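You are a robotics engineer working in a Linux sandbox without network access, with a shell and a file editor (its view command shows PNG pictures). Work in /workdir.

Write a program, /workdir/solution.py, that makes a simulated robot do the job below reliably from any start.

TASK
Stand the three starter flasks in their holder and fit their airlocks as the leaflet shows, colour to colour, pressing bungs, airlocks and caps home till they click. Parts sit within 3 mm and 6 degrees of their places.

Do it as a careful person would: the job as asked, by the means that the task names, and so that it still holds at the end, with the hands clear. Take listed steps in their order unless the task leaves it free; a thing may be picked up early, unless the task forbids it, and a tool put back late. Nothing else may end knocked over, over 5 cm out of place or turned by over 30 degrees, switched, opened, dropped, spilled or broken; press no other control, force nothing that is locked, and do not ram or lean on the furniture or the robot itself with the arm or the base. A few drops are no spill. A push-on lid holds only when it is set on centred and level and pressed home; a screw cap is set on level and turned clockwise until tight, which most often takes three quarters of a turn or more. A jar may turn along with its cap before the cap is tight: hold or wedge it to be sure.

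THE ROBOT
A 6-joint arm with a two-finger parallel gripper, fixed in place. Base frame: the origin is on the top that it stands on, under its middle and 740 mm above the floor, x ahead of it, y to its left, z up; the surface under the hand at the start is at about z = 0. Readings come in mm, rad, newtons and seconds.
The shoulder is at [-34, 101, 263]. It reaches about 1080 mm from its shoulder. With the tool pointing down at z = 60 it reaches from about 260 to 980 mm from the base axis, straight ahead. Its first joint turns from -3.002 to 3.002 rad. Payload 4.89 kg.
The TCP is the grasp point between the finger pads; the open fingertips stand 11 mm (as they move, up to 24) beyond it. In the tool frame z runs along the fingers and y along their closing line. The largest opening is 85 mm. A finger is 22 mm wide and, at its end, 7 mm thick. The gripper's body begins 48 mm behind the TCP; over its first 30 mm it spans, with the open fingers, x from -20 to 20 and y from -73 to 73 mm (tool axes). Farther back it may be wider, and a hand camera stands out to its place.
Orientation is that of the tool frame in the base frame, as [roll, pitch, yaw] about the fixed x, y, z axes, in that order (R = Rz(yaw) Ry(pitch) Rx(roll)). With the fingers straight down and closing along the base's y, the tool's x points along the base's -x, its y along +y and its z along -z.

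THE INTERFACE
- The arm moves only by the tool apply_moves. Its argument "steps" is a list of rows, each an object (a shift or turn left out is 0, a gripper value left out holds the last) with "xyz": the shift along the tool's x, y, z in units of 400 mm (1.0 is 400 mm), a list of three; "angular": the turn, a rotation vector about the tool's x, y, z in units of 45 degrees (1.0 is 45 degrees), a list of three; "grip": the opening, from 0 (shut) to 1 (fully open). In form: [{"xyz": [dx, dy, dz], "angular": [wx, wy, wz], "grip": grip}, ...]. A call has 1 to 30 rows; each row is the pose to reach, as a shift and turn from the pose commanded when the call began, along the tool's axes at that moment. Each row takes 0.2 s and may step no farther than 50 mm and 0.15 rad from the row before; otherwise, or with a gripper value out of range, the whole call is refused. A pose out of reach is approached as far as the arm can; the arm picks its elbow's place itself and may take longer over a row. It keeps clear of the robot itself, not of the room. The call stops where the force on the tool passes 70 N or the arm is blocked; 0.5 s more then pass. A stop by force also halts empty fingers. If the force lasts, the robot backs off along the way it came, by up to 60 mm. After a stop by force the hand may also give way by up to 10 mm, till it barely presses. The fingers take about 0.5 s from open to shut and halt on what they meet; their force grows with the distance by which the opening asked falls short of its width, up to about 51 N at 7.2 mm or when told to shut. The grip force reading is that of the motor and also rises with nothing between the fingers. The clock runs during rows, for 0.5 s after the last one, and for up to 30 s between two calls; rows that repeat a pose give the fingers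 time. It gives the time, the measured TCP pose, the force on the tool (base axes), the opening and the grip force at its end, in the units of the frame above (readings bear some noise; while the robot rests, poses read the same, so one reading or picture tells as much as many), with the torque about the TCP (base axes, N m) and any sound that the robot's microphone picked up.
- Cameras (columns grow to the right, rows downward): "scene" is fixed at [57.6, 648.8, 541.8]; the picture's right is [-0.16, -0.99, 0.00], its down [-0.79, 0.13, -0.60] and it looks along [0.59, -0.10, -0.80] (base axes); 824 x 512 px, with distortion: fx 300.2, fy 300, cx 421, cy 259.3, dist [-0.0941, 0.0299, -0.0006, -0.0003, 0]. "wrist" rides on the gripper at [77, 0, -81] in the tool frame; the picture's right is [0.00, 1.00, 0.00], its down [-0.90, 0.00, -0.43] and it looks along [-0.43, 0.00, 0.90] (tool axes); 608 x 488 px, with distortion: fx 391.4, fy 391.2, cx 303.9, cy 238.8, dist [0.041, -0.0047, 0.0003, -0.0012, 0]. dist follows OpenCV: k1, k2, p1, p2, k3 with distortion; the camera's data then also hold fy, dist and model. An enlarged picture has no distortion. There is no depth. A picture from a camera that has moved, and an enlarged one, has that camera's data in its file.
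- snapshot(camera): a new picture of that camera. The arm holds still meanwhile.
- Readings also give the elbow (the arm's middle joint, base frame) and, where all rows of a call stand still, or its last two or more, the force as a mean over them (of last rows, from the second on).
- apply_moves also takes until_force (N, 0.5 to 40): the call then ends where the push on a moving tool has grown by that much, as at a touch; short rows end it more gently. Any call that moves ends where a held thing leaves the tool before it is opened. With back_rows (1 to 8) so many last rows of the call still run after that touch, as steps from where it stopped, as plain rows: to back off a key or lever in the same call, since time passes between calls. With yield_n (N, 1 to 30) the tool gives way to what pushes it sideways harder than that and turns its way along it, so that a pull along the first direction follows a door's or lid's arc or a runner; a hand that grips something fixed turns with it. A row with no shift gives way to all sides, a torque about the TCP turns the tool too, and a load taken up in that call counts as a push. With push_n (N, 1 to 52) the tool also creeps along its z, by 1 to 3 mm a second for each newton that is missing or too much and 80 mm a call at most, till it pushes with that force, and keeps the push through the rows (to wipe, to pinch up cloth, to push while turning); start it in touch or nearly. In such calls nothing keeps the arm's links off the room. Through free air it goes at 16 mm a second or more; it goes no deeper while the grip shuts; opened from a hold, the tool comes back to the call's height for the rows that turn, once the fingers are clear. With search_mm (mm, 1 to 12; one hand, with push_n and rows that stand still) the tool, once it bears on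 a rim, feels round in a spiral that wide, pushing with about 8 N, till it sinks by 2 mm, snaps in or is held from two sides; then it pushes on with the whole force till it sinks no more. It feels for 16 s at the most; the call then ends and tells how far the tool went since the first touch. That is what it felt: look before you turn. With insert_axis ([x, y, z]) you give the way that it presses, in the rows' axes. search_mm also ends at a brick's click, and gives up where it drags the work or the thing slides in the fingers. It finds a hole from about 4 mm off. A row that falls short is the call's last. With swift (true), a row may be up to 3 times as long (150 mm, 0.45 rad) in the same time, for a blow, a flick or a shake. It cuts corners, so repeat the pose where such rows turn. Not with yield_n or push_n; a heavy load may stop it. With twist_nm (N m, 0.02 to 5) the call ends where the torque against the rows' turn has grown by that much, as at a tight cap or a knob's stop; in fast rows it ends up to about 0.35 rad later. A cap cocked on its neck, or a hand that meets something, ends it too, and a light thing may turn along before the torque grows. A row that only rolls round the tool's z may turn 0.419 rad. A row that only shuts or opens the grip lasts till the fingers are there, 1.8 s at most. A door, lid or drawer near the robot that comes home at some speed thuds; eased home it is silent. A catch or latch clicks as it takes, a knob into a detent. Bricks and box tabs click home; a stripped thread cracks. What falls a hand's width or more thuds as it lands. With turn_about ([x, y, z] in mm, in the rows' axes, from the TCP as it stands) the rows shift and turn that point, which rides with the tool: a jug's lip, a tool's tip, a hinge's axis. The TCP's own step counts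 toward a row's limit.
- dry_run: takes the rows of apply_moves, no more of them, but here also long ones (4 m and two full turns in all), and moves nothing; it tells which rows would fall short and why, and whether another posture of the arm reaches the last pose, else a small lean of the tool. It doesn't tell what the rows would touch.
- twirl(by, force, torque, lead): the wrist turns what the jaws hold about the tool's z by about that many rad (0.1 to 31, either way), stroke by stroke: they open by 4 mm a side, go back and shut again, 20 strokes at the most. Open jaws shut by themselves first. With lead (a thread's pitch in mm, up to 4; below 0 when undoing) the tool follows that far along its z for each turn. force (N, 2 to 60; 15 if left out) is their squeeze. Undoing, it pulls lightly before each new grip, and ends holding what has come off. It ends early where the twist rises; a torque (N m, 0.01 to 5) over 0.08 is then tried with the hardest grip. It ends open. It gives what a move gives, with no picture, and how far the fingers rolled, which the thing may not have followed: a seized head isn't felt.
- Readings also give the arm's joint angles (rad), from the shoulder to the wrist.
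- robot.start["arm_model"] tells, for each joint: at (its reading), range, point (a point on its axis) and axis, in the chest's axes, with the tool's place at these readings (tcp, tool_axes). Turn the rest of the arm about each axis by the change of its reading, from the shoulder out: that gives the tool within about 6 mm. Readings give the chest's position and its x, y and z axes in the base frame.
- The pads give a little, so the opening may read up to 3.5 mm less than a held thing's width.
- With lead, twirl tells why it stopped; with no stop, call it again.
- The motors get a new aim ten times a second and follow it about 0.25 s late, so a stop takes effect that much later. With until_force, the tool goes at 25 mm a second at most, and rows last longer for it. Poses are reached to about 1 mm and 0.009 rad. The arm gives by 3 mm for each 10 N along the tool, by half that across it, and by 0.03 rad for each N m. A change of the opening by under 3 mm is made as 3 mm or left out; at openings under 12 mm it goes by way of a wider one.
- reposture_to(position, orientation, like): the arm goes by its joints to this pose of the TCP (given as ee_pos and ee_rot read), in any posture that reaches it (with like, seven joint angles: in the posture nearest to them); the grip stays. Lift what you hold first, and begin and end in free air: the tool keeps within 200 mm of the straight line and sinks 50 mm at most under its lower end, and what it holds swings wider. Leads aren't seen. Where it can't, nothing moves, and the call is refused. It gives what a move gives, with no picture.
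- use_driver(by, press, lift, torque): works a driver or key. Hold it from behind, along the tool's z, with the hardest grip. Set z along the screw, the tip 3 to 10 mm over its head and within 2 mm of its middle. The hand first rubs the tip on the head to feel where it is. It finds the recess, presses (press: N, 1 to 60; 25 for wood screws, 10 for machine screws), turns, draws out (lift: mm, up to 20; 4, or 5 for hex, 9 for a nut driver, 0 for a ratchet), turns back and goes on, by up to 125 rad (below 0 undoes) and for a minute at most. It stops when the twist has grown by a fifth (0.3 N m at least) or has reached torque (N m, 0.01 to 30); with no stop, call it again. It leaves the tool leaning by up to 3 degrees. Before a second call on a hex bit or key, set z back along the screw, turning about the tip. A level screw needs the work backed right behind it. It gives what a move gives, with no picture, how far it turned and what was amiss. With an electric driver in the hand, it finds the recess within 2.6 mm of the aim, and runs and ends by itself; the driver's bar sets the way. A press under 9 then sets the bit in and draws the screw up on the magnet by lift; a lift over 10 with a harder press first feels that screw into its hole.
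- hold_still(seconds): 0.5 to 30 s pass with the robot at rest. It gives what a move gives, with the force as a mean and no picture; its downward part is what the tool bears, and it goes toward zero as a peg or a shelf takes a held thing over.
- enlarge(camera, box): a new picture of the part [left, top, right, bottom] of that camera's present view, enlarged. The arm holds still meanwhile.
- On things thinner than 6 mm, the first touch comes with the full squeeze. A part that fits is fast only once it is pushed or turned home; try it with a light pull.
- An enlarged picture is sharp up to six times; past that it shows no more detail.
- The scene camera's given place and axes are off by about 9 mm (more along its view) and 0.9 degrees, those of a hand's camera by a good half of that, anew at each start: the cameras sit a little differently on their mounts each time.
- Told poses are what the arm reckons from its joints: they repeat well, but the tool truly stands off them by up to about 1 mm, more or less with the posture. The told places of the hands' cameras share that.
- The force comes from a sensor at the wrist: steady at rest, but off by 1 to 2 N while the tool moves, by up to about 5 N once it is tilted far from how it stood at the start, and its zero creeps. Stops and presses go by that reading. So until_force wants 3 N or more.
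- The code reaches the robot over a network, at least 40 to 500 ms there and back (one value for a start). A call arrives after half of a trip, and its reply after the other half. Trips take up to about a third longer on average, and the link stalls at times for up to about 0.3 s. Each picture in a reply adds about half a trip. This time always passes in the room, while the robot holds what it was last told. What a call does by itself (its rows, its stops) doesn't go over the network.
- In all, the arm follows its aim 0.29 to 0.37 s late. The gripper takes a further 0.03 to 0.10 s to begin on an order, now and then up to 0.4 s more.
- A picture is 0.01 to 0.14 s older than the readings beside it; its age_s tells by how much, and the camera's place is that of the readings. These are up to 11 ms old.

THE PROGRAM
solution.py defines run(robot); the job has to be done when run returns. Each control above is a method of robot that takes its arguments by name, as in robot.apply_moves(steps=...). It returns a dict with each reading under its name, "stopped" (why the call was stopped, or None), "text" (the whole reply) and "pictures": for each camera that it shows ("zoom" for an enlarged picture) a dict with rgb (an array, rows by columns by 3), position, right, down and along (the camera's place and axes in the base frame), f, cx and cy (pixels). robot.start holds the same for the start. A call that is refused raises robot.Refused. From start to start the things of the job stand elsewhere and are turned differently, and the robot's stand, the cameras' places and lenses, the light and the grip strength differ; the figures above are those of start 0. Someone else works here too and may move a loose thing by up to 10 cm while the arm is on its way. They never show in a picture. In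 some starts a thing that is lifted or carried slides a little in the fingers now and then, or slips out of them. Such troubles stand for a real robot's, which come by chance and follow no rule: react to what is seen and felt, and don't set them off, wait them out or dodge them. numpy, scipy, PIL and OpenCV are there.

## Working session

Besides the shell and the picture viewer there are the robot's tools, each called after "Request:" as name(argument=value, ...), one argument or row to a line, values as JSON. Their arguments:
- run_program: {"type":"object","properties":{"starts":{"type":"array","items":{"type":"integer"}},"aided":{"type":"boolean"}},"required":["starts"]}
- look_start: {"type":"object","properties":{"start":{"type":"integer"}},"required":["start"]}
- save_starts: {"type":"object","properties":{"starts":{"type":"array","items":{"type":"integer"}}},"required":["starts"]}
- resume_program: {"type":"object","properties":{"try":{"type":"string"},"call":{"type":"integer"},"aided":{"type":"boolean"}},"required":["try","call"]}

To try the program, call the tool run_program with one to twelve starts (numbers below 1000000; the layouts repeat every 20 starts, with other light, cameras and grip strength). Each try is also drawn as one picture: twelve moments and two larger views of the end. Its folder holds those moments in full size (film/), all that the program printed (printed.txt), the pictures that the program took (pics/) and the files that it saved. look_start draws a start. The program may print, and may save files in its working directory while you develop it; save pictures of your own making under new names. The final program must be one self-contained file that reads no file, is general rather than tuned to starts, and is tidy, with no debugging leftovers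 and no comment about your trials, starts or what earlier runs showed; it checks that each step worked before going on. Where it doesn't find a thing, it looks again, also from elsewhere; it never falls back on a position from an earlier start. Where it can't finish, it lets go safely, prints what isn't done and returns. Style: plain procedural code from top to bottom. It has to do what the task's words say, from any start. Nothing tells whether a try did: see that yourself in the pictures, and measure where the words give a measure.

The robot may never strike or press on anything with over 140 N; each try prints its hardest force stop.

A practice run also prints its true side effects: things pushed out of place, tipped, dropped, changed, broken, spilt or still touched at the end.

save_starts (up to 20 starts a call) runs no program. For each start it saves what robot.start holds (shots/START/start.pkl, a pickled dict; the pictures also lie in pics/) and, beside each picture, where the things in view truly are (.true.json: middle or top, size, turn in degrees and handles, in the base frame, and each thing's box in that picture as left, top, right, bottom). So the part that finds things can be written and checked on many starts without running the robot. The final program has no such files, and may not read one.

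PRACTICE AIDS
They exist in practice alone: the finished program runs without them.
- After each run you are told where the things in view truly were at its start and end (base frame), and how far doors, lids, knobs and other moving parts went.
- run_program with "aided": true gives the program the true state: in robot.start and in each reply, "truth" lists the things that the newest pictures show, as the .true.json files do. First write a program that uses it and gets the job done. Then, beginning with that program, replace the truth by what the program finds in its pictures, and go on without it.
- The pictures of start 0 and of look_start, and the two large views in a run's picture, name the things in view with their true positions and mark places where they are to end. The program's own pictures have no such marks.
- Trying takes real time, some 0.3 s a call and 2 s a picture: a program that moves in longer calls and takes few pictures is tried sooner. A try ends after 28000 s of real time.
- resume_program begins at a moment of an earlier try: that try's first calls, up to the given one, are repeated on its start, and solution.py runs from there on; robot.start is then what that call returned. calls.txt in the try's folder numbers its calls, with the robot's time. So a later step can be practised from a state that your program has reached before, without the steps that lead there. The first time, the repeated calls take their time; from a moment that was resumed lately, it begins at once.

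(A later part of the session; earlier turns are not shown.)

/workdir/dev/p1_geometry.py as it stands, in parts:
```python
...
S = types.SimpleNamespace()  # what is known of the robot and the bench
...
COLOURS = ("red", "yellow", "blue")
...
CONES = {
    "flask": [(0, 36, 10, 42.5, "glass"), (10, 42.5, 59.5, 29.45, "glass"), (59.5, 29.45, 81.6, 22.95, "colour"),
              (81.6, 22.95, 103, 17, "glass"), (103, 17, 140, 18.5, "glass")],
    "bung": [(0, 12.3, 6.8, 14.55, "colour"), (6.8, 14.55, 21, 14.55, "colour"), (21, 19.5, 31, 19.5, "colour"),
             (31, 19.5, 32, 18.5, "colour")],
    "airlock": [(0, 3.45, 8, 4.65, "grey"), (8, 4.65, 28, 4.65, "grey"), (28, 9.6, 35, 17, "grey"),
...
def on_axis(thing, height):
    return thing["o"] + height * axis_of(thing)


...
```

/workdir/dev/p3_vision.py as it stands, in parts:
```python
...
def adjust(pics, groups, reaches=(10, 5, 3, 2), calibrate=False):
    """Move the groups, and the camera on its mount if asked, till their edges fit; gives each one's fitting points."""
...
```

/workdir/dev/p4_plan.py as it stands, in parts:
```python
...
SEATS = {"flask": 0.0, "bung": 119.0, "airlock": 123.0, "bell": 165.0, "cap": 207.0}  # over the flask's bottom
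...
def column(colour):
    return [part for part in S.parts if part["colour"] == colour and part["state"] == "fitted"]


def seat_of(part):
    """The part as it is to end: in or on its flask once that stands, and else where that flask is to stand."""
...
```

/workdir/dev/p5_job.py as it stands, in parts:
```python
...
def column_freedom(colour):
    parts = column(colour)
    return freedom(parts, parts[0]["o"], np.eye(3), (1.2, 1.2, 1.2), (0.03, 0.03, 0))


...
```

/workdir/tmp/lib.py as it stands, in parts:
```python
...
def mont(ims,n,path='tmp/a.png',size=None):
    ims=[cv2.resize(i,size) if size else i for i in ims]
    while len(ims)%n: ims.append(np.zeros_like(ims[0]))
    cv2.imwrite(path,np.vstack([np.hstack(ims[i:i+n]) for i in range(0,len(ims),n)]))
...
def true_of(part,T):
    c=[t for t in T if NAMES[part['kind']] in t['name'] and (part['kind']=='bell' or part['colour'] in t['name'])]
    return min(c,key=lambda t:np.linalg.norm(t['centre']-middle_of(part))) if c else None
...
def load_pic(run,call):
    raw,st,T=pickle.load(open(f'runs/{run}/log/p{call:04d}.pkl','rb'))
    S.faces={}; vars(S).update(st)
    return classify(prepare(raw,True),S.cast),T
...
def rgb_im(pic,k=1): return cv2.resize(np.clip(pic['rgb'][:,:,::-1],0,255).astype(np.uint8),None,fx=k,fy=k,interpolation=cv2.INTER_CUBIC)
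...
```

Request:
run_program(
  starts=[0],
  aided=true,
)

```text
start 0: the program ran to its end; ended at 434 s after 283 calls; force stops 0; side effects: none; picture: runs/033_start0/film.png
truly, at the start (base frame, mm): red taped flask middle [358.0, 443.0, 70.0], turned -66.0 degrees; white airlock bell middle [355.0, 734.0, 21.0], turned -94.0 degrees; yellow taped flask middle [48.0, 235.0, 70.0], turned -85.0 degrees; white airlock bell middle [190.0, 725.0, 21.0], turned 113.0 degrees; blue taped flask middle [355.0, 239.0, 70.0], turned -109.0 degrees; white airlock bell middle [253.0, 834.0, 21.0], turned 175.0 degrees; red bung middle [307.0, 884.0, 16.0], turned -151.0 degrees; red banded airlock middle [29.0, 585.0, 17.0], turned -156.0 degrees; red dust cap middle [117.0, 711.0, 6.0], turned 88.0 degrees; yellow bung middle [126.0, 875.0, 16.0], turned -176.0 degrees; yellow banded airlock middle [68.0, 434.0, 17.0], turned -171.0 degrees; yellow dust cap middle [182.0, 780.0, 6.0], turned -75.0 degrees; blue bung middle [91.0, 615.0, 16.0], turned -131.0 degrees; blue banded airlock middle [197.0, 612.0, 25.0], turned -57.0 degrees; blue dust cap middle [193.0, 852.0, 6.0], turned 75.0 degrees
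truly, at the end (base frame, mm): red taped flask middle [195.0, 381.0, 76.0], turned -58.0 degrees; white airlock bell middle [194.0, 598.0, 185.0], turned -81.0 degrees; yellow taped flask middle [191.0, 494.0, 78.0], turned -31.0 degrees; white airlock bell middle [184.0, 503.0, 187.0], turned 110.0 degrees; blue taped flask middle [194.0, 597.0, 76.0], turned -65.0 degrees; white airlock bell middle [195.0, 380.0, 185.0], turned 152.0 degrees; red bung middle [195.0, 381.0, 142.0], turned -54.0 degrees; red banded airlock middle [195.0, 381.0, 177.0], turned 21.0 degrees; red dust cap middle [195.0, 381.0, 221.0], turned 63.0 degrees; yellow bung middle [188.0, 498.0, 144.0], turned -122.0 degrees; yellow banded airlock middle [187.0, 500.0, 179.0], turned -15.0 degrees; yellow dust cap middle [184.0, 502.0, 223.0], turned -90.0 degrees; blue bung middle [194.0, 597.0, 142.0], turned -139.0 degrees; blue banded airlock middle [194.0, 597.0, 177.0], turned -102.0 degrees; blue dust cap middle [194.0, 597.0, 221.0], turned 128.0 degrees; airlock leaflet middle [-128.0, 454.0, 133.0], turned 93.0 degrees
  0.2] ['leaflet', 'stand'] lost []
== aside blue airlock blue call 19 t 24.0 cpu 26
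  done [blue airlock est [490.5 348.8  17. ] tilt 90.0 err [ 0.5 -0.2 -0. ] true tilt 90 z [-6.0, 40.0]]
== fit blue flask blue call 33 t 70.7 cpu 28
  done NO CLICK [blue flask est [194.  596.7  77.5] tilt 0.4 err [-0.  -0.3  1.5] true tilt 0 z [6.0, 146.0]]
== fit yellow flask yellow call 49 t 92.6 cpu 29
  done NO CLICK [yellow flask est [190.1 492.9  79. ] tilt 4.9 err [-0.9 -0.1 -0. ] true tilt 5 z [5.0, 152.0]]
== fit red flask red call 65 t 116.3 cpu 31
  done NO CLICK [red flask est [193.1 382.1  77.5] tilt 0.4 err [0.1 0.1 1.5] true tilt 0 z [6.0, 146.0]]
== fit blue bung blue call 81 t 136.6 cpu 31
  done clicked [blue bung est [193.6 597.3 142.5] tilt 0.2 err [0.6 0.3 0.5] true tilt 0 z [126.0, 158.0]]
== fit yellow bung yellow call 98 t 157.5 cpu 32
  done clicked [yellow bung est [188.5 496.8 144.6] tilt 4.8 err [ 1.5 -0.2  0.6] true tilt 5 z [127.0, 162.0]]
== fit red bung red call 112 t 178.7 cpu 33
  done clicked [red bung est [194.4 381.8 142.2] tilt 0.2 err [0.4 0.8 0.2] true tilt 0 z [126.0, 158.0]]
== fit blue airlock blue call 129 t 203.3 cpu 34
  done clicked [blue airlock est [194.1 596.6 178.2] tilt 0.1 err [ 0.1 -0.4  1.2] true tilt 0 z [130.0, 224.0]]
== fit yellow airlock yellow call 146 t 231.8 cpu 36
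  done clicked [yellow airlock est [187.3 499.6 179.2] tilt 4.9 err [1.3 0.6 0.2] true tilt 4 z [131.0, 228.0]]
== fit red airlock red call 164 t 263.2 cpu 39
  done clicked [red airlock est [196.4 382.9 177.6] tilt 0.1 err [1.4 0.9 0.6] true tilt 0 z [130.0, 224.0]]
== fit bell blue call 182 t 298.1 cpu 41
  done clicked [bell est [193.9 596.6 194.7] tilt 0.2 err [-0.1 -1.4  9.7] true tilt 0 z [164.0, 206.0]]
== fit bell yellow call 195 t 316.3 cpu 41
  done clicked [bell est [185.2 499.7 196.5] tilt 4.6 err [ 1.2 -2.3  9.5] true tilt 4 z [165.0, 209.0]]
== fit bell red call 208 t 333.9 cpu 42
  done clicked [bell est [194.9 381.8 194.4] tilt 0.1 err [-1.1 -0.2  9.4] true tilt 0 z [164.0, 206.0]]
== fit blue cap blue call 221 t 352.5 cpu 43
  done clicked [blue cap est [194.1 597.6 221.3] tilt 0.4 err [0.1 0.6 0.3] true tilt 0 z [215.0, 227.0]]
== fit yellow cap yellow call 244 t 381.5 cpu 44
  done clicked [yellow cap est [185.4 502.5 223.9] tilt 4.5 err [1.4 0.5 0.9] true tilt 4 z [215.0, 232.0]]
== fit red cap red call 258 t 401.3 cpu 45
  done clicked [red cap est [195.3 381.2 220.9] tilt 0.4 err [ 0.3  0.2 -0.1] true tilt 0 z [215.0, 227.0]]
```

View /workdir/runs/033_start0/film.png

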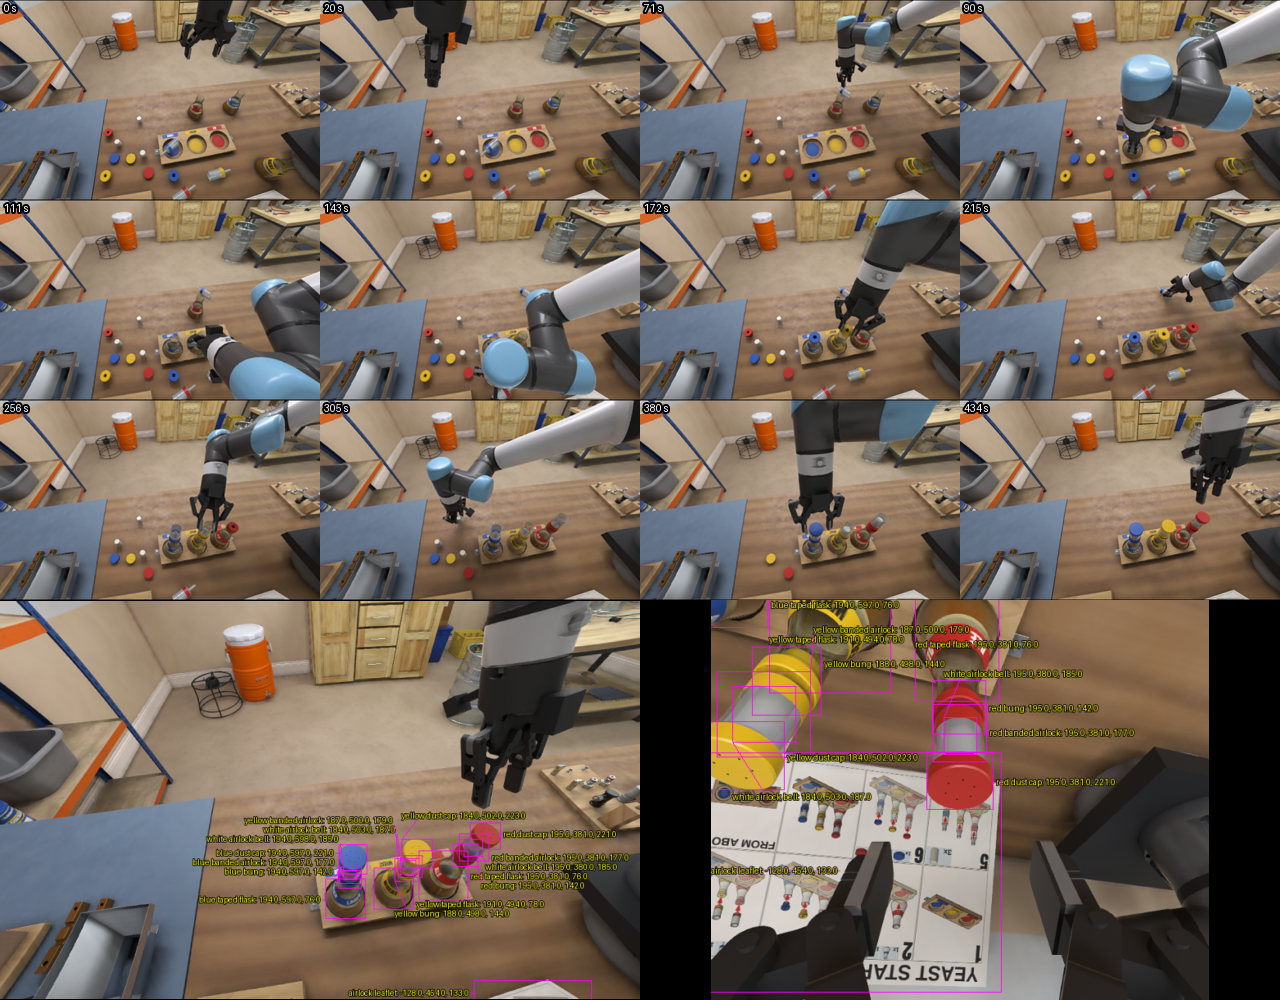

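```bash
cd /workdir; awk '/== fit blue bung/,/== fit yellow bung/' runs/033_start0/full.txt | cut -c1-210;  awk '/== fit yellow airlock/,/== fit red airlock/' runs/033_start0/full.txt | cut -c1-210; awk '/== fit blue cap/,/== fit yellow cap/' runs/033_start0/full.txt | cut -c1-210; grep -n snap runs/033_start0/full.txt | cut -c1-200
```

```text
== fit blue bung blue call 81 t 136.6 cpu 31
  plan blue bung: lean -0 lowest 22 cost 0+0 open 56.0 away [-0. -0. 70.]
    82 t139.2 n8  p [ 90.7 615.2 113.6] off [-0.   0.1 -0.9] F [-0.2 -0.7 -0.1] T [0.09, -0.02, 0.01] w 56.0  
  look 83: moved 0.7 [blue bung est [ 91.2 614.6  16. ] tilt 0.0 err [ 0.2 -0.4  0. ] true tilt 0 z [0.0, 32.0]]
    84 t140.4 n1  p [ 91.5 614.   93.5] off [ 0.2 -0.5 -0.8] F [-0.1 -0.1  0.4] T [0.05, 0.0, 0.01] w 56.0  
    85 t143.1 n2 {'until_force': 8} p [ 91.5 614.2  44.7] off [ 0.4 -0.9 -0.6] F [-0.2 -0.6  0. ] T [0.07, -0.02, 0.01] w 56.0  
    86 t144.2 n1  p [ 91.7 614.5  46. ] off [ 0.6 -0.6  0.7] F [0.  0.4 2.3] T [0.02, -0.02, 0.01] w 31.2  
    87 t145.5 n3  p [ 91.4 614.3  91.1] off [ 0.3 -0.8 -0.2] F [-0.1 -0.1 -0.9] T [0.03, -0.01, -0.01] w 31.2 h [ 91.4 614.5  46.6]  
    88 t147.9 n8  p [195.2 595.6 217.1] off [ 0.3 -1.   0.1] F [-0.1 -0.3 -0.1] T [0.04, -0.02, 0.0] w 31.2 h [195.1 595.6 172.6]  
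  load 89: shift [ 0.6 -0.   0.4] turn [-0.1 -0.1 -0. ] [blue bung est [194.3 596.1 188.2] tilt 0.2 err [0.3 0.1 1.2] true tilt 0 z [171.0, 204.0]] [blue flask est [193.7 597.2  77.2] tilt 0.5 err [-0.3  0.2  1
    90 t149.0 n1  p [194.6 598.2 197. ] off [-0.  -0.7 -0.1] F [-0.3 -0.5  0. ] T [0.07, -0.04, 0.01] w 36.5 h [194.  598.1 152.1]  
    91 t151.0 n2 {'until_force': 5} p [194.7 598.2 172.5] off [0. 0. 0.] F [-0.7 -0.9  1.5] T [0.0, -0.07, 0.01] w 38.7 h [193.6 597.8 127.6]  stopped in row 2: the force on the tool changed by as much a
    92 t151.9 n1  p [194.8 598.3 172.3] off [0.2 0.3 2.6] F [-0.9 -1.9  6.9] T [0.03, -0.07, 0.01] w 38.7 h [193.8 598.  127.4]  
    93 t152.9 n1  p [194.9 597.8 171.8] off [0.6 0.3 6. ] F [-1.9 -2.8 13.5] T [0.01, -0.04, 0.02] w 38.7 h [193.9 597.6 126.9]  
    94 t153.8 n1  p [194.5 597.7 171. ] off [0.7 1.  9.6] F [-0.6 -5.1 23. ] T [0.05, -0.1, -0.01] w 38.7 h [193.6 597.7 126.1] snap 
    95 t154.7 n1  p [194.3 596.4 171.2] off [ 0.6  1.1 -0.1] F [ 1.   3.3 -0.4] T [0.34, -0.11, -0.03] w 38.7 h [193.5 596.6 126.3]  
    96 t155.8 n1  p [193.3 594.9 170.9] off [-0.4 -0.4 -0.4] F [0.  0.2 0.1] T [-0.02, 0.01, 0.0] w 56.3  
    97 t157.5 n5  p [193.4 594.6 240.8] off [-0.8 -0.6 -0.5] F [ 0.1 -0.6  0. ] T [0.09, 0.04, -0.01] w 56.3  
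  done clicked [blue bung est [193.6 597.3 142.5] tilt 0.2 err [0.6 0.3 0.5] true tilt 0 z [126.0, 158.0]]
  plan yellow bung: lean 24 lowest 22 cost 6+3 open 56.0 away [ -0.  -28.5  63.9]
== fit yellow bung yellow call 98 t 157.5 cpu 32
== fit yellow airlock yellow call 146 t 231.8 cpu 36
  plan yellow airlock: lean 60 lowest 52 cost 0+4 open 51.5 away [-5.  34.8 60.5]
    147 t240.8 n30  p [ 60.8 493.9  88.8] off [ 0.3 -0.4 -0.8] F [ 0.7  0.5 -0.6] T [-0.12, 0.12, -0.06] w 51.5  
  look 148: moved 0.6 [yellow airlock est [ 68.1 433.4  17. ] tilt 90.0 err [ 0.1 -0.6  0. ] true tilt 90 z [0.0, 34.0]]
    149 t241.9 n1  p [ 62.1 483.2  71.3] off [ 0.4 -0.7 -1. ] F [ 0.2  0.2 -0.5] T [-0.06, 0.08, -0.01] w 51.5  
    150 t244.6 n2 {'until_force': 8} p [ 65.9 459.4  30. ] off [ 0.2 -0.5 -0.1] F [ 0.   0.  -0.4] T [-0.03, 0.05, 0.01] w 51.5  
    151 t245.9 n1  p [ 65.8 459.1  30.2] off [ 0.1 -0.8  0.1] F [-0.2  0.1 -0.6] T [-0.06, 0.01, 0.02] w 34.4  
    152 t247.2 n3  p [ 66.  459.5  75.8] off [ 0.3 -0.4 -0.3] F [ 0.1  0.  -0.2] T [-0.01, 0.05, -0.01] w 34.4 h [ 70.4 386.6  63.8]  
    153 t252.2 n20  p [192.5 497.9 252.2] off [-0.8 -0.5  0.1] F [ 1.4 -0.4  1.8] T [-0.05, 0.03, 0.05] w 33.9 h [185.7 498.1 178.5]  
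  load 154: shift [0.2 0.2 1. ] turn [0.  0.8 0.2] [yellow airlock est [183.8 500.8 223.7] tilt 5.8 err [ 0.8 -0.2 -0.3] true tilt 4 z [176.0, 273.0]] [yellow bung est [188.8 497.2 144. ] tilt 4.7 err [1.8 0.2 
    155 t253.3 n1  p [193.8 497.8 239.9] off [-1.  -0.6 -0.1] F [0.9 0.1 2.1] T [-0.1, -0.03, 0.1] w 33.9 h [186.  498.4 165.7]  
    156 t255.6 n2 {'until_force': 5} p [197.8 496.7 208.6] off [0. 0. 0.] F [0.5 1.  4. ] T [-0.04, 0.06, 0.08] w 33.9 h [189.9 497.4 134.4]  stopped in row 2: the force on the tool changed by as much a
    157 t256.6 n1  p [197.8 496.8 208.5] off [ 0.3 -0.2  2. ] F [0.3 0.6 9.4] T [-0.12, 0.11, 0.11] w 33.9 h [189.9 497.4 134.3]  
    158 t257.5 n1  p [197.8 496.6 208.2] off [ 0.6 -0.4  4.6] F [ 0.4  1.  19. ] T [-0.11, 0.14, 0.06] w 33.9 h [189.8 497.4 134. ]  
    159 t258.4 n1  p [198.1 497.  208.1] off [0.9 0.  6.7] F [-0.3 -0.3 26.5] T [-0.13, 0.25, 0.07] w 33.9 h [189.8 497.8 134. ]  
    160 t259.3 n1  p [197.7 497.2 207.1] off [0.6 0.8 8. ] F [-2.2  1.9 30.8] T [-0.23, 0.29, 0.01] w 33.9 h [189.3 497.8 133. ] snap 
    161 t260.3 n1  p [196.2 496.4 207.2] off [-1.2 -0.  -1.7] F [ 0.2  1.  -1.7] T [-0.09, 0.03, 0.09] w 33.9 h [188.6 497.  133. ]  
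    162 t261.5 n1  p [196.7 496.4 208.4] off [-0.7 -0.  -0.5] F [1.5 0.3 1.5] T [-0.08, 0.1, 0.13] w 51.5  
    163 t263.2 n5  p [250.6 475.1 248.3] off [-0.6 -0.4 -0.1] F [1.1 0.  1.7] T [-0.07, 0.06, 0.08] w 51.5  
  done clicked [yellow airlock est [187.3 499.6 179.2] tilt 4.9 err [1.3 0.6 0.2] true tilt 4 z [131.0, 228.0]]
  plan red airlock: lean -75 lowest 52 cost 0+2 open 51.5 away [ 2.7 20.6 66.9]
== fit red airlock red call 164 t 263.2 cpu 39
== fit blue cap blue call 221 t 352.5 cpu 43
  plan blue cap: lean 24 lowest 1.5 cost 6+12 open 59.0 away [ 17.3 -22.6  63.9]
    222 t356.5 n12  p [214.6 827.4  89.7] off [ 1.2  0.2 -0.5] F [ 0.7 -0.5  1.1] T [0.03, 0.07, 0.04] w 59.2  
  look 223: moved 0.7 [blue cap est [193.6 852.    6. ] tilt 0.0 err [0.6 0.  0. ] true tilt 0 z [0.0, 12.0]]
    224 t357.8 n1  p [207.3 833.6  71. ] off [ 1.4  0.1 -1. ] F [ 0.5 -0.4  1.2] T [-0.01, 0.03, 0.03] w 59.2  
    225 t360.5 n2 {'until_force': 8} p [195.8 849.2  26.9] off [ 1.5  0.1 -0.4] F [ 0.1 -0.5  0.9] T [0.03, -0.01, 0.01] w 59.2  
    226 t361.7 n1  p [195.8 849.3  26.9] off [ 1.5  0.2 -0.4] F [-0.2  0.2  3.3] T [0.0, -0.01, 0.0] w 40.3  
    227 t363.0 n3  p [196.  849.3  72.1] off [ 1.7  0.2 -1.2] F [ 0.  -0.6  0.7] T [0.03, 0.01, -0.01] w 40.3 h [193.8 852.2  45.9]  
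    228 t365.8 n10  p [197.  596.8 287.5] off [-0.3  0.  -0.5] F [ 0.2 -0.3  0.5] T [0.04, 0.07, 0.0] w 40.3 h [193.7 596.7 261.2]  
  load 229: shift [-0.1  0.  -0.2] turn [-0.1  0.2  0.1] [blue cap est [195.  597.4 266.8] tilt 0.9 err [ 1.   0.4 -0.2] true tilt 1 z [260.0, 273.0]] [bell est [195.1 597.8 193.6] tilt 0.1 err [ 1.1 -0.2  8.6]
    230 t367.2 n2  p [198.1 596.9 256.2] off [ 0.6 -0.3 -0.6] F [ 0.6 -0.3  0.7] T [0.03, 0.11, 0.0] w 40.3 h [194.4 597.  230.2]  
    231 t368.5 n1 {'until_force': 5} p [197.9 597.9 250. ] off [0. 0. 0.] F [ 0.4 -0.6  0.7] T [0.06, 0.06, -0.01] w 40.3 h [194.2 598.  224. ]  stopped in row 1: the force on the tool changed by as much a
    232 t369.4 n1  p [199.7 598.8 253.2] off [ 0.4 -0.7  0.7] F [ 0.6 -0.2  0.6] T [0.01, 0.1, -0.01] w 40.3 h [196.  598.9 227.2]  
    233 t370.5 n1 {'until_force': 5} p [199.8 598.6 250.3] off [0. 0. 0.] F [0.5 0.  1. ] T [-0.02, 0.11, 0.02] w 40.3 h [196.1 598.4 224.3]  stopped in row 1: the force on the tool changed by as much a
    234 t371.4 n1  p [196.8 600.  253.1] off [-0.7  0.7  0.3] F [ 1.1  0.  -0.1] T [0.0, 0.2, 0.01] w 40.3 h [193.1 600.1 227.1]  
    235 t372.5 n1 {'until_force': 5} p [197.  600.1 251.2] off [0. 0. 0.] F [0.8 0.3 0.1] T [-0.03, 0.16, 0.02] w 40.3 h [193.3 600.2 225.2]  stopped in row 1: the force on the tool changed by as much a
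    236 t373.4 n1  p [196.8 597.3 254.1] off [-0.1 -0.3  0.4] F [ 0.5 -0.2  0.1] T [0.01, 0.13, -0.01] w 40.3 h [193.4 597.4 228.1]  
    237 t374.9 n1 {'until_force': 5} p [196.8 597.7 243.1] off [0. 0. 0.] F [ 0.8 -0.1  1.6] T [-0.02, 0.11, 0.02] w 40.3 h [193.3 597.7 217.1]  stopped in row 1: the force on the tool changed by as much a
    238 t375.9 n1  p [197.  597.8 243. ] off [0.5 0.  2.8] F [ 0.3 -0.8  7.9] T [-0.06, 0.16, 0.03] w 40.3 h [193.5 597.9 217. ]  
    239 t376.8 n1  p [196.9 598.  242.9] off [0.8 0.4 6.3] F [ 0.7 -3.  15.2] T [-0.09, 0.16, 0.03] w 40.3 h [193.4 598.1 216.9]  
    240 t377.7 n1  p [197.1 597.4 241.8] off [1.4 0.7 8.9] F [ 0.1 -3.1 22.9] T [-0.12, 0.14, 0.05] w 40.3 h [193.6 597.4 215.8] snap 
    241 t378.6 n1  p [197.  595.8 242.1] off [ 0.5 -0.   0.2] F [0.7 2.5 2. ] T [0.18, 0.08, 0.04] w 40.3 h [193.5 595.9 216.1]  
    242 t379.8 n1  p [197.  595.8 242.1] off [ 0.5 -0.   0.2] F [0.6 0.2 0.5] T [-0.03, 0.12, 0.03] w 58.9  
    243 t381.5 n5  p [225.4 595.9 305.6] off [ 0.5 -0.1 -0.3] F [0.8 0.2 0.4] T [-0.03, 0.15, 0.0] w 58.9  
  done clicked [blue cap est [194.1 597.6 221.3] tilt 0.4 err [0.1 0.6 0.3] true tilt 0 z [215.0, 227.0]]
  plan yellow cap: lean 12 lowest 1.5 cost 3+2 open 59.0 away [14.6 -0.  68.5]
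== fit yellow cap yellow call 244 t 381.5 cpu 44
113:    94 t153.8 n1  p [194.5 597.7 171. ] off [0.7 1.  9.6] F [-0.6 -5.1 23. ] T [0.05, -0.1, -0.01] w 38.7 h [193.6 597.7 126.1] snap 
130:    108 t174.9 n2 {'until_force': 5} p [188.5 496.6 176.5] off [0. 0. 0.] F [-0.1 -0.6 -0.8] T [0.04, 0.16, 0.0] w 38.7 h [188.3 496.3 128.7] snap stopped in row 2: the force on the tool changed b
150:    125 t199.1 n1  p [192.5 381.8 172.2] off [1.2 0.8 7.7] F [-1.6 -2.8 23.1] T [-0.06, 0.15, 0.02] w 38.7 h [193.2 381.8 125.8] snap 
170:    142 t227.7 n1  p [196.5 587.  204.5] off [ 0.1 -1.8  6.9] F [-0.7 -3.5 24.4] T [0.11, 0.11, 0.0] w 34.4 h [193.6 598.1 132.2] snap 
191:    160 t259.3 n1  p [197.7 497.2 207.1] off [0.6 0.8 8. ] F [-2.2  1.9 30.8] T [-0.23, 0.29, 0.01] w 33.9 h [189.3 497.8 133. ] snap 
211:    178 t294.3 n1  p [204.8 387.6 199.2] off [1.1 0.4 4.9] F [ 1.8  1.3 21. ] T [0.03, 0.27, -0.06] w 33.6 h [193.8 381.2 131.2] snap 
285:    240 t377.7 n1  p [197.1 597.4 241.8] off [1.4 0.7 8.9] F [ 0.1 -3.1 22.9] T [-0.12, 0.14, 0.05] w 40.3 h [193.6 597.4 215.8] snap 
302:    254 t397.6 n1 {'until_force': 5} p [183.2 502.9 238.5] off [0. 0. 0.] F [-0.9  0.1 -2. ] T [-0.02, 0.11, 0.01] w 39.2 h [184.7 501.6 217.8] snap stopped in row 1: the force on the tool changed
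330:    279 t430.4 n1  p [198.8 384.  241.1] off [0.9 1.4 7.7] F [-0.1 -2.2 20.6] T [-0.05, 0.23, 0.03] w 40.0 h [194.6 382.8 215.3] snap 
```

```bash
cd /workdir && ls runs/033_start0/log | tr '\n' ' '; cat > tmp/t12.py <<'EOF'
exec(open('/workdir/tmp/lib.py').read())
ims=[]
for c in map(int,sys.argv[2:]):
    pic,T=load_pic(sys.argv[1],c); ims.append(rgb_im(pic))
mont(ims,3)
EOF
awk '/== fit bell blue/,/== fit bell yellow/' runs/033_start0/full.txt | cut -c1-210; awk '/== fit red cap/,/xxx/' runs/033_start0/full.txt | cut -c1-170;  python tmp/t12.py 033_start0 146 154 190 195 229 244; stat -c '%y %n' runs/033_start0/log/p0003.pkl runs/033_start0/log/p0019.pkl runs/033_start0/log/p0283.pkl
```

```text
c0019.pkl c0033.pkl c0049.pkl c0065.pkl c0081.pkl c0098.pkl c0112.pkl c0129.pkl c0146.pkl c0164.pkl c0182.pkl c0195.pkl c0208.pkl c0221.pkl c0244.pkl c0258.pkl p0003.pkl p0005.pkl p0007.pkl p0009.pkl p0011.pkl p0013.pkl p0015.pkl p0017.pkl p0019.pkl p0022.pkl p0028.pkl p0033.pkl p0035.pkl p0041.pkl p0049.pkl p0051.pkl p0057.pkl p0065.pkl p0067.pkl p0073.pkl p0081.pkl p0083.pkl p0089.pkl p0098.pkl p0100.pkl p0106.pkl p0112.pkl p0114.pkl p0120.pkl p0129.pkl p0131.pkl p0137.pkl p0146.pkl p0148.pkl p0154.pkl p0164.pkl p0167.pkl p0173.pkl p0182.pkl p0184.pkl p0190.pkl p0195.pkl p0197.pkl p0203.pkl p0208.pkl p0210.pkl p0216.pkl p0221.pkl p0223.pkl p0229.pkl p0244.pkl p0246.pkl p0252.pkl p0258.pkl p0260.pkl p0266.pkl p0283.pkl == fit bell blue call 182 t 298.1 cpu 41
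  plan bell: lean -0 lowest 33 cost 0+0 open 39.5 away [-0. -0. 70.]
    183 t301.3 n10  p [357.4 733.2 127.1] off [ 1.3 -0.6  0.2] F [ 0.  -0.9 -0.3] T [0.12, 0.0, -0.01] w 39.2  
  look 184: moved 0.9 [bell est [355.4 734.2  21. ] tilt 0.0 err [ 0.4  0.2 -0. ] true tilt 0 z [0.0, 42.0]]
    185 t302.5 n1  p [355.4 734.9 106.4] off [1.3 0.1 0.6] F [0.  0.1 0.3] T [-0.03, -0.01, 0.02] w 39.2  
    186 t305.2 n2 {'until_force': 8} p [355.5 734.3  56.5] off [1.5 0.2 0.2] F [0.  0.1 0.4] T [-0.03, 0.01, 0.02] w 39.2  
    187 t306.3 n1  p [355.6 734.3  56.7] off [1.6 0.2 0.4] F [ 0.3 -0.2  0.7] T [0.03, 0.05, 0.01] w 21.1  
    188 t307.6 n3  p [355.5 734.  102.5] off [ 1.5 -0.1  0.2] F [-0.2  0.  -0.5] T [-0.01, -0.02, -0.01] w 21.1 h [355.5 733.7  45.6]  
    189 t310.2 n9  p [194.  596.5 296.9] off [ 0.  -0.1 -0.2] F [ 0.1 -0.1  0.3] T [0.0, 0.01, 0.01] w 21.1 h [194.2 596.5 240. ]  
  load 190: shift [ 0.4  0.2 -1.2] turn [ 0.2  2.3 -0. ] [bell est [194.  595.4 262.1] tilt 2.3 err [-0.  -0.6  0.1] true tilt 0 z [241.0, 283.0]] [blue airlock est [193.9 596.8 178.5] tilt 0.1 err [-0.1 -0.2  
    191 t311.4 n1  p [194.2 597.4 283.9] off [ 0.9  0.6 -0.6] F [ 0.2 -0.4  0.1] T [0.05, 0.03, 0.01] w 21.1 h [194.3 597.8 228.2]  
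    192 t313.5 n2 {'until_force': 4} p [193.5 596.  250.5] off [ 0.6  0.2 -0.2] F [-0.3 -0.4  0.5] T [0.05, -0.04, 0.01] w 21.1 h [193.6 596.7 194.8]  
    193 t314.6 n1  p [193.5 596.  250.4] off [ 0.6  0.2 -0.3] F [-0.3 -0.3  0.5] T [0.04, -0.04, 0.0] w 40.0  
    194 t316.3 n5  p [193.4 595.6 320.8] off [ 0.5 -0.2  0.1] F [-0.2 -0.4 -0.2] T [0.05, -0.03, -0.02] w 40.0  
  done clicked [bell est [193.9 596.6 194.7] tilt 0.2 err [-0.1 -1.4  9.7] true tilt 0 z [164.0, 206.0]]
  plan bell: lean -0 lowest 33 cost 0+0 open 39.5 away [ 0. -0. 70.]
== fit bell yellow call 195 t 316.3 cpu 41
== fit red cap red call 258 t 401.3 cpu 45
  plan red cap: lean 24 lowest 1.5 cost 6+3 open 59.0 away [22.6 17.3 63.9]
    259 t405.8 n14  p [142.8 730.2  89.9] off [-0.2 -0.4 -0.3] F [ 0.2 -0.2 -0.6] T [0.0, 0.1, 0.01] w 59.5  
  look 260: moved 0.3 [red cap est [117.4 710.9   6. ] tilt 0.0 err [ 0.4 -0.1  0. ] true tilt 0 z [0.0, 12.0]]
    261 t407.0 n1  p [135.6 724.2  71.7] off [ 0.  -0.6  0.1] F [ 0.  -0.1  0.3] T [0.01, 0.05, 0.03] w 59.5  
    262 t409.6 n2 {'until_force': 8} p [120.2 712.6  26.6] off [ 0.  -1.   0.5] F [0.8 0.2 0. ] T [-0.02, 0.17, 0.01] w 59.5  
    263 t411.4 n1  p [120.6 712.6  26.7] off [ 0.4 -1.   0.6] F [0.7 0.4 0. ] T [-0.05, 0.16, 0.0] w 40.0  
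    264 t412.7 n3  p [120.5 713.5  72.2] off [ 0.3 -0.1  0.1] F [ 0.2  0.4 -0.4] T [-0.06, 0.1, 0.0] w 40.0 h [117.6 711.3  46. ]  
    265 t416.1 n13  p [197.8 382.3 288.5] off [-0.5 -0.3  0.8] F [0.3 0.  0.6] T [0.0, 0.09, 0.01] w 40.0 h [194.5 381.4 262.2]  
  load 266: shift [-0.9  0.1 -0.1] turn [-0.   0.2  0. ] [red cap est [195.1 381.8 268.1] tilt 0.5 err [ 1.1 -0.2 -0.9] true tilt 0 z [262.0, 275.0]] [bell est [196.1 382
    267 t417.5 n2  p [199.9 382.9 256.3] off [ 0.4 -0.4  1.5] F [0.2 0.7 0.5] T [-0.08, 0.05, 0.05] w 40.0 h [195.6 381.8 230.5]  
    268 t418.9 n1 {'until_force': 5} p [199.5 383.1 249.2] off [0. 0. 0.] F [ 0.5 -0.1  0. ] T [0.01, 0.13, -0.02] w 40.0 h [195.2 382.  223.4]  stopped in row 1: the for
    269 t420.0 n1  p [201.4 382.9 251.2] off [-0.3  0.3 -0.5] F [ 0.2  0.  -0.5] T [-0.02, 0.12, 0.0] w 40.0 h [197.3 381.6 225.4]  
    270 t421.1 n1 {'until_force': 5} p [201.4 383.  250. ] off [0. 0. 0.] F [ 0.1  0.3 -0.1] T [-0.05, 0.08, 0.02] w 40.0 h [197.3 381.7 224.2]  stopped in row 1: the for
    271 t422.0 n1  p [202.4 384.1 253.1] off [ 0.4 -0.2  0.6] F [ 0.1  0.3 -0.2] T [-0.04, 0.07, 0.02] w 40.0 h [198.4 383.  227.3]  
    272 t423.2 n1 {'until_force': 5} p [202.6 384.2 249.5] off [0. 0. 0.] F [ 0.1  0.4 -0.1] T [-0.06, 0.08, 0.02] w 40.0 h [198.5 383.1 223.7]  stopped in row 1: the for
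    273 t424.1 n1  p [200.5 385.5 251.7] off [-0.   0.1 -0.3] F [ 1.   0.  -0.1] T [0.0, 0.2, -0.02] w 40.0 h [196.2 384.4 226. ]  
    274 t425.2 n1 {'until_force': 5} p [200.8 385.3 250.5] off [0. 0. 0.] F [ 0.9 -0.2  0.4] T [0.0, 0.12, 0.0] w 40.0 h [196.5 384.2 224.8]  stopped in row 1: the force 
    275 t426.1 n1  p [198.6 384.8 252.4] off [-0.3  0.1 -0.6] F [ 0.6 -0.1 -0.3] T [0.02, 0.16, -0.02] w 40.0 h [194.5 383.4 226.6]  
    276 t427.6 n1 {'until_force': 5} p [198.8 384.4 242.8] off [0. 0. 0.] F [0.8 0.  0.3] T [-0.05, 0.16, 0.02] w 40.0 h [194.6 383.1 217. ]  stopped in row 1: the force 
    277 t428.5 n1  p [199.2 384.7 242.4] off [0.6 0.6 3. ] F [ 0.  -0.7  8. ] T [0.0, 0.09, 0.03] w 40.0 h [195.1 383.4 216.6]  
    278 t429.4 n1  p [198.9 384.3 242. ] off [0.7 0.8 6. ] F [ 0.1 -1.9 17.8] T [0.01, 0.15, 0.02] w 40.0 h [194.8 383.1 216.2]  
    279 t430.4 n1  p [198.8 384.  241.1] off [0.9 1.4 7.7] F [-0.1 -2.2 20.6] T [-0.05, 0.23, 0.03] w 40.0 h [194.6 382.8 215.3] snap 
    280 t431.4 n1  p [198.3 382.3 241.4] off [-0.3  0.4 -0.1] F [-0.1  0.9 -2.4] T [0.07, -0.02, 0.05] w 40.0 h [194.2 381.2 215.6]  
    281 t432.5 n1  p [198.3 382.4 242. ] off [-0.3  0.5  0.5] F [0.4 0.2 0.4] T [-0.02, 0.09, 0.01] w 58.9  
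    282 t434.2 n5  p [226.  389.4 305.6] off [-0.1  0.2  0.1] F [0.1 0.2 0.1] T [-0.03, 0.07, 0.01] w 58.9  
  done clicked [red cap est [195.3 381.2 220.9] tilt 0.4 err [ 0.3  0.2 -0.1] true tilt 0 z [215.0, 227.0]]
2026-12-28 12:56:25.263227889 +0000 runs/033_start0/log/p0003.pkl
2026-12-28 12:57:20.437159350 +0000 runs/033_start0/log/p0019.pkl
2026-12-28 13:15:39.735557167 +0000 runs/033_start0/log/p0283.pkl
```

View /workdir/tmp/a.png

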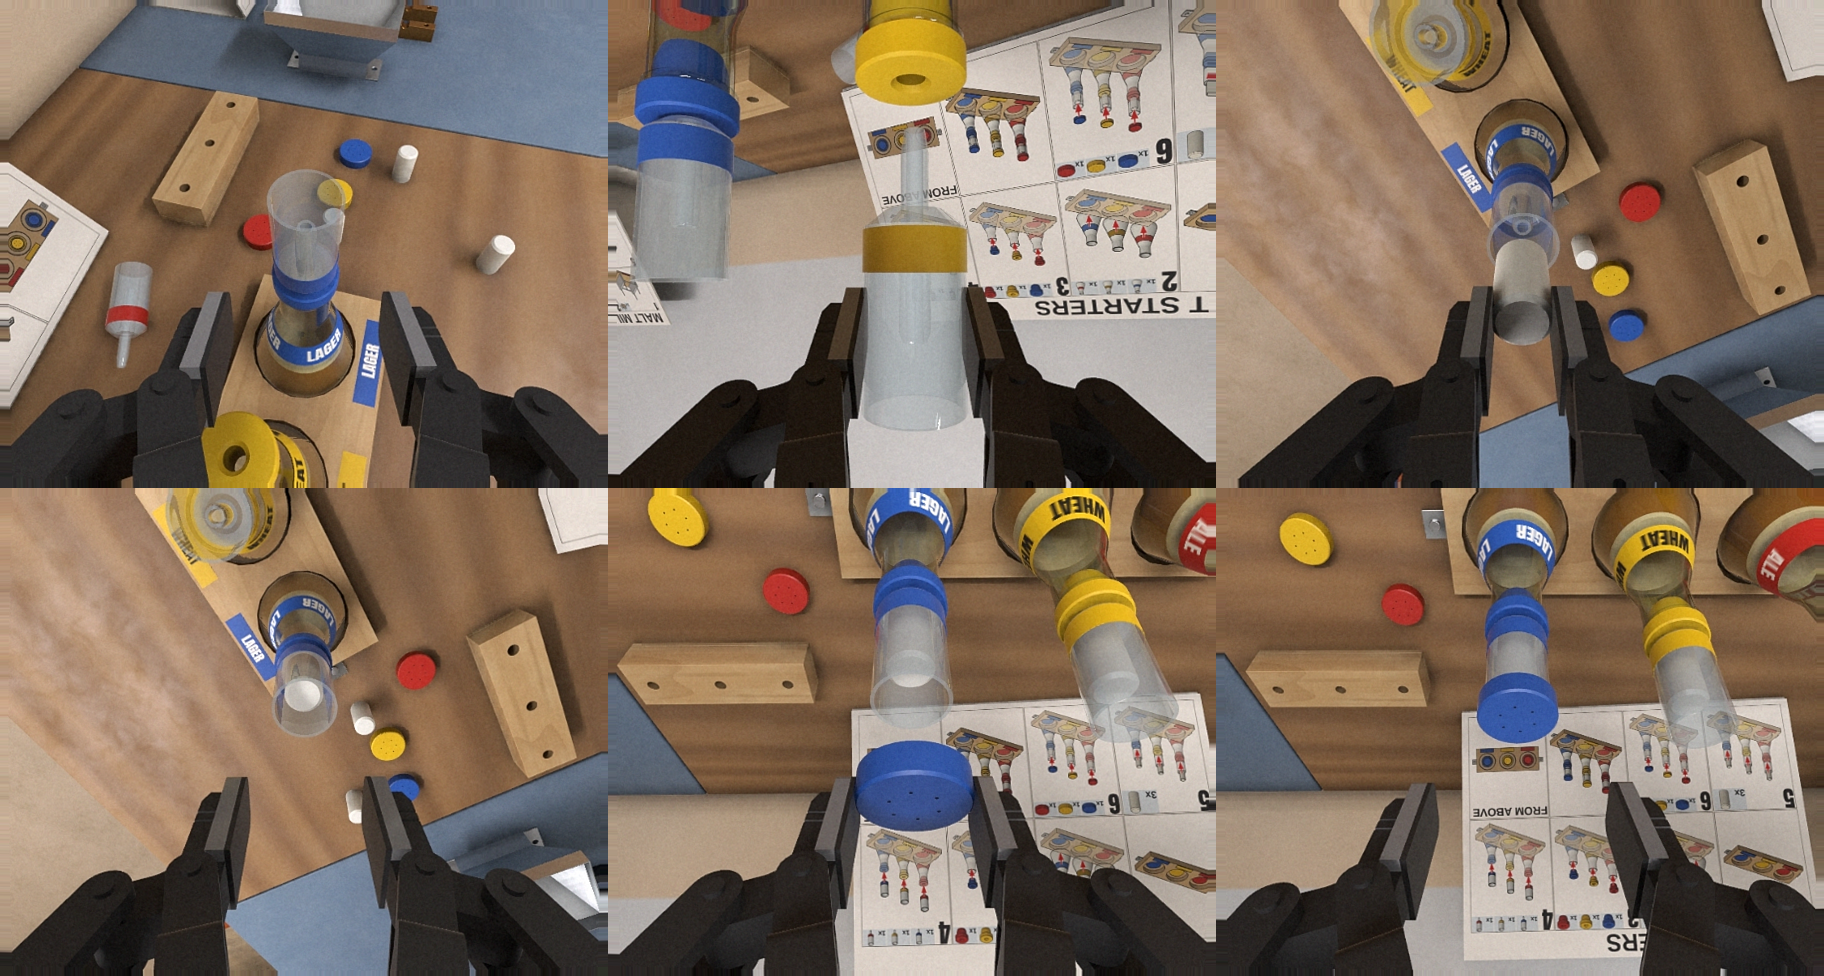

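```bash
cd /workdir && python - <<'EOF'
import os,glob,numpy as np
t={int(l.split()[0]):float(l.split()[1]) for l in open('runs/033_start0/calls.txt')}
fs=sorted(glob.glob('runs/033_start0/log/p*.pkl')); c=[int(f[-8:-4]) for f in fs]; m=[os.path.getmtime(f) for f in fs]
for i in range(1,len(c)): print(c[i],'calls',c[i]-c[i-1],'robot %.1f real %.1f'%(t[c[i]]-t[c[i-1]],m[i]-m[i-1]),end=' | ')
EOF
cat > tmp/t13.py <<'EOF'
exec(open('/workdir/tmp/lib.py').read())
SEATS.update(bung=120,airlock=124,bell=158,cap=209)
run=sys.argv[1]
import glob
base=list(CONES['airlock'])
for f in sorted(glob.glob(f'runs/{run}/log/p*.pkl')):
    c=int(f[-8:-4])
    if c<146: continue
    out=[]
    for variant in (0,1):
        pic,T=load_pic(run,c)
        CONES['airlock']=base if variant==0 else [x[:4]+('glass' if x[4]=='grey' else x[4],) for x in base]
        S.parts=[p for p in S.parts if not(p['kind']=='bell' and p['state']=='fitted')]
        cols=[k for k in COLOURS if len(column(k))>=3 and np.linalg.norm(on_axis(column(k)[0],200)-S.p)<130]
        if not cols: continue
        k=min(cols,key=lambda k:np.linalg.norm(on_axis(column(k)[0],200)-S.p))
        for p in column(k)[1:]: p.update(seat_of(p))
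        n=adjust([pic],[column_freedom(k)],(16,8,4,2))
        fl=column(k)[0]; out.append(f"{n} bottom {fl['o']} top {on_axis(fl,218)}")
    if out: print(c,k,*out,true_of(column(k)[-1],T)['centre'])
EOF
echo; python tmp/t13.py 033_start0 | sort -k2,2 -s
```

```text
5 calls 2 robot 4.2 real 12.0 | 7 calls 2 robot 2.0 real 5.0 | 9 calls 2 robot 2.3 real 5.3 | 11 calls 2 robot 1.9 real 5.9 | 13 calls 2 robot 2.8 real 7.1 | 15 calls 2 robot 2.7 real 6.2 | 17 calls 2 robot 2.1 real 7.2 | 19 calls 2 robot 1.9 real 6.4 | 22 calls 3 robot 29.5 real 81.0 | 28 calls 6 robot 11.5 real 39.0 | 33 calls 5 robot 5.7 real 18.4 | 35 calls 2 robot 3.3 real 10.8 | 41 calls 6 robot 10.0 real 33.0 | 49 calls 8 robot 8.7 real 30.2 | 51 calls 2 robot 5.3 real 14.1 | 57 calls 6 robot 9.7 real 31.2 | 65 calls 8 robot 8.6 real 24.9 | 67 calls 2 robot 3.3 real 10.0 | 73 calls 6 robot 8.3 real 27.2 | 81 calls 8 robot 8.7 real 27.6 | 83 calls 2 robot 2.6 real 5.3 | 89 calls 6 robot 8.7 real 27.2 | 98 calls 9 robot 9.6 real 35.2 | 100 calls 2 robot 4.6 real 12.4 | 106 calls 6 robot 9.6 real 27.7 | 112 calls 6 robot 7.0 real 21.7 | 114 calls 2 robot 3.5 real 10.1 | 120 calls 6 robot 10.3 real 30.6 | 129 calls 9 robot 10.8 real 33.5 | 131 calls 2 robot 6.2 real 13.7 | 137 calls 6 robot 11.8 real 33.4 | 146 calls 9 robot 10.5 real 30.2 | 148 calls 2 robot 9.0 real 16.0 | 154 calls 6 robot 11.3 real 21.6 | 164 calls 10 robot 11.1 real 25.4 | 167 calls 3 robot 11.7 real 18.2 | 173 calls 6 robot 13.3 real 25.7 | 182 calls 9 robot 9.9 real 22.4 | 184 calls 2 robot 3.2 real 5.5 | 190 calls 6 robot 8.9 real 20.2 | 195 calls 5 robot 6.1 real 13.8 | 197 calls 2 robot 2.4 real 4.3 | 203 calls 6 robot 9.2 real 17.3 | 208 calls 5 robot 6.1 real 11.7 | 210 calls 2 robot 2.9 real 4.9 | 216 calls 6 robot 9.5 real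 17.5 | 221 calls 5 robot 6.1 real 12.0 | 223 calls 2 robot 4.0 real 6.7 | 229 calls 6 robot 9.3 real 18.9 | 244 calls 15 robot 15.7 real 40.3 | 246 calls 2 robot 3.2 real 6.0 | 252 calls 6 robot 9.9 real 31.1 | 258 calls 6 robot 6.7 real 24.7 | 260 calls 2 robot 4.5 real 14.0 | 266 calls 6 robot 10.4 real 32.1 | 283 calls 17 robot 18.0 real 60.6 | 
146 blue [234] bottom [194.23 596.96   7.54] top [194.16 596.24 225.54] [157] bottom [194.25 597.03   7.39] top [194.11 596.25 225.38] [194.0, 597.0, 177.0]
154 blue [207] bottom [195.88 596.62   6.01] top [195.11 597.63 224.  ] [199] bottom [195.88 596.36   5.71] top [194.69 598.42 223.7 ] [194.0, 597.0, 177.0]
190 blue [163] bottom [194.31 596.78   8.08] top [193.74 596.57 226.08] [122] bottom [194.62 596.69   8.29] top [193.38 596.65 226.29] [194.0, 597.0, 177.0]
195 blue [173] bottom [194.34 596.51   8.34] top [193.69 596.34 226.33] [106] bottom [194.44 596.37   8.3 ] top [193.56 596.54 226.29] [194.0, 597.0, 177.0]
229 blue [220] bottom [195.03 597.69   7.26] top [195.58 597.88 225.26] [176] bottom [195.06 597.74   7.86] top [196.05 597.88 225.86] [194.0, 597.0, 177.0]
244 blue [294] bottom [194.54 597.64   6.38] top [194.2  597.57 224.38] [269] bottom [194.55 597.66   6.43] top [194.26 597.58 224.43] [194.0, 597.0, 177.0]
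182 red [250] bottom [196.12 382.34   6.84] top [196.62 383.22 224.84] [194] bottom [195.94 382.39   6.28] top [196.32 382.81 224.28] [195.0, 382.0, 177.0]
216 red [193] bottom [195.29 381.72   7.66] top [194.75 381.42 225.66] [155] bottom [195.49 381.73   7.37] top [194.63 381.59 225.37] [195.0, 382.0, 177.0]
221 red [193] bottom [195.19 382.14   7.97] top [194.7  381.51 225.97] [144] bottom [195.28 382.08   7.98] top [194.67 381.6  225.98] [195.0, 382.0, 177.0]
266 red [202] bottom [195.73 382.36   7.06] top [196.7  382.68 225.06] [185] bottom [195.73 382.37   7.53] top [197.08 382.77 225.53] [195.0, 382.0, 177.0]
283 red [285] bottom [195.62 381.53   6.23] top [195.5  381.24 224.23] [281] bottom [195.63 381.51   6.27] top [195.54 381.24 224.27] [195.0, 381.0, 177.0]
164 yellow [209] bottom [197.68 489.49   8.88] top [184.77 502.23 226.12] [190] bottom [197.61 489.36   8.87] top [184.77 502.32 226.1 ] [186.0, 499.0, 179.0]
173 yellow [0] bottom [197.75 489.42   9.78] top [184.34 502.47 226.98] [0] bottom [197.75 489.42   9.78] top [184.34 502.47 226.98] [186.0, 499.0, 179.0]
203 yellow [179] bottom [195.55 488.98  10.64] top [183.4  501.28 227.95] [154] bottom [196.01 488.79   9.81] top [183.33 501.66 227.06] [186.0, 499.0, 179.0]
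208 yellow [193] bottom [195.26 488.73  10.81] top [183.28 501.36 228.12] [143] bottom [195.58 488.71  10.33] top [182.99 501.62 227.59] [186.0, 499.0, 179.0]
252 yellow [216] bottom [195.96 489.52  10.19] top [185.09 501.92 227.57] [172] bottom [195.92 489.48  10.83] top [185.46 502.   228.22] [186.0, 499.0, 179.0]
258 yellow [258] bottom [195.56 489.82   9.66] top [185.21 502.7  227.03] [256] bottom [195.6  489.83   9.64] top [185.19 502.71 227.01] [187.0, 500.0, 179.0]
```

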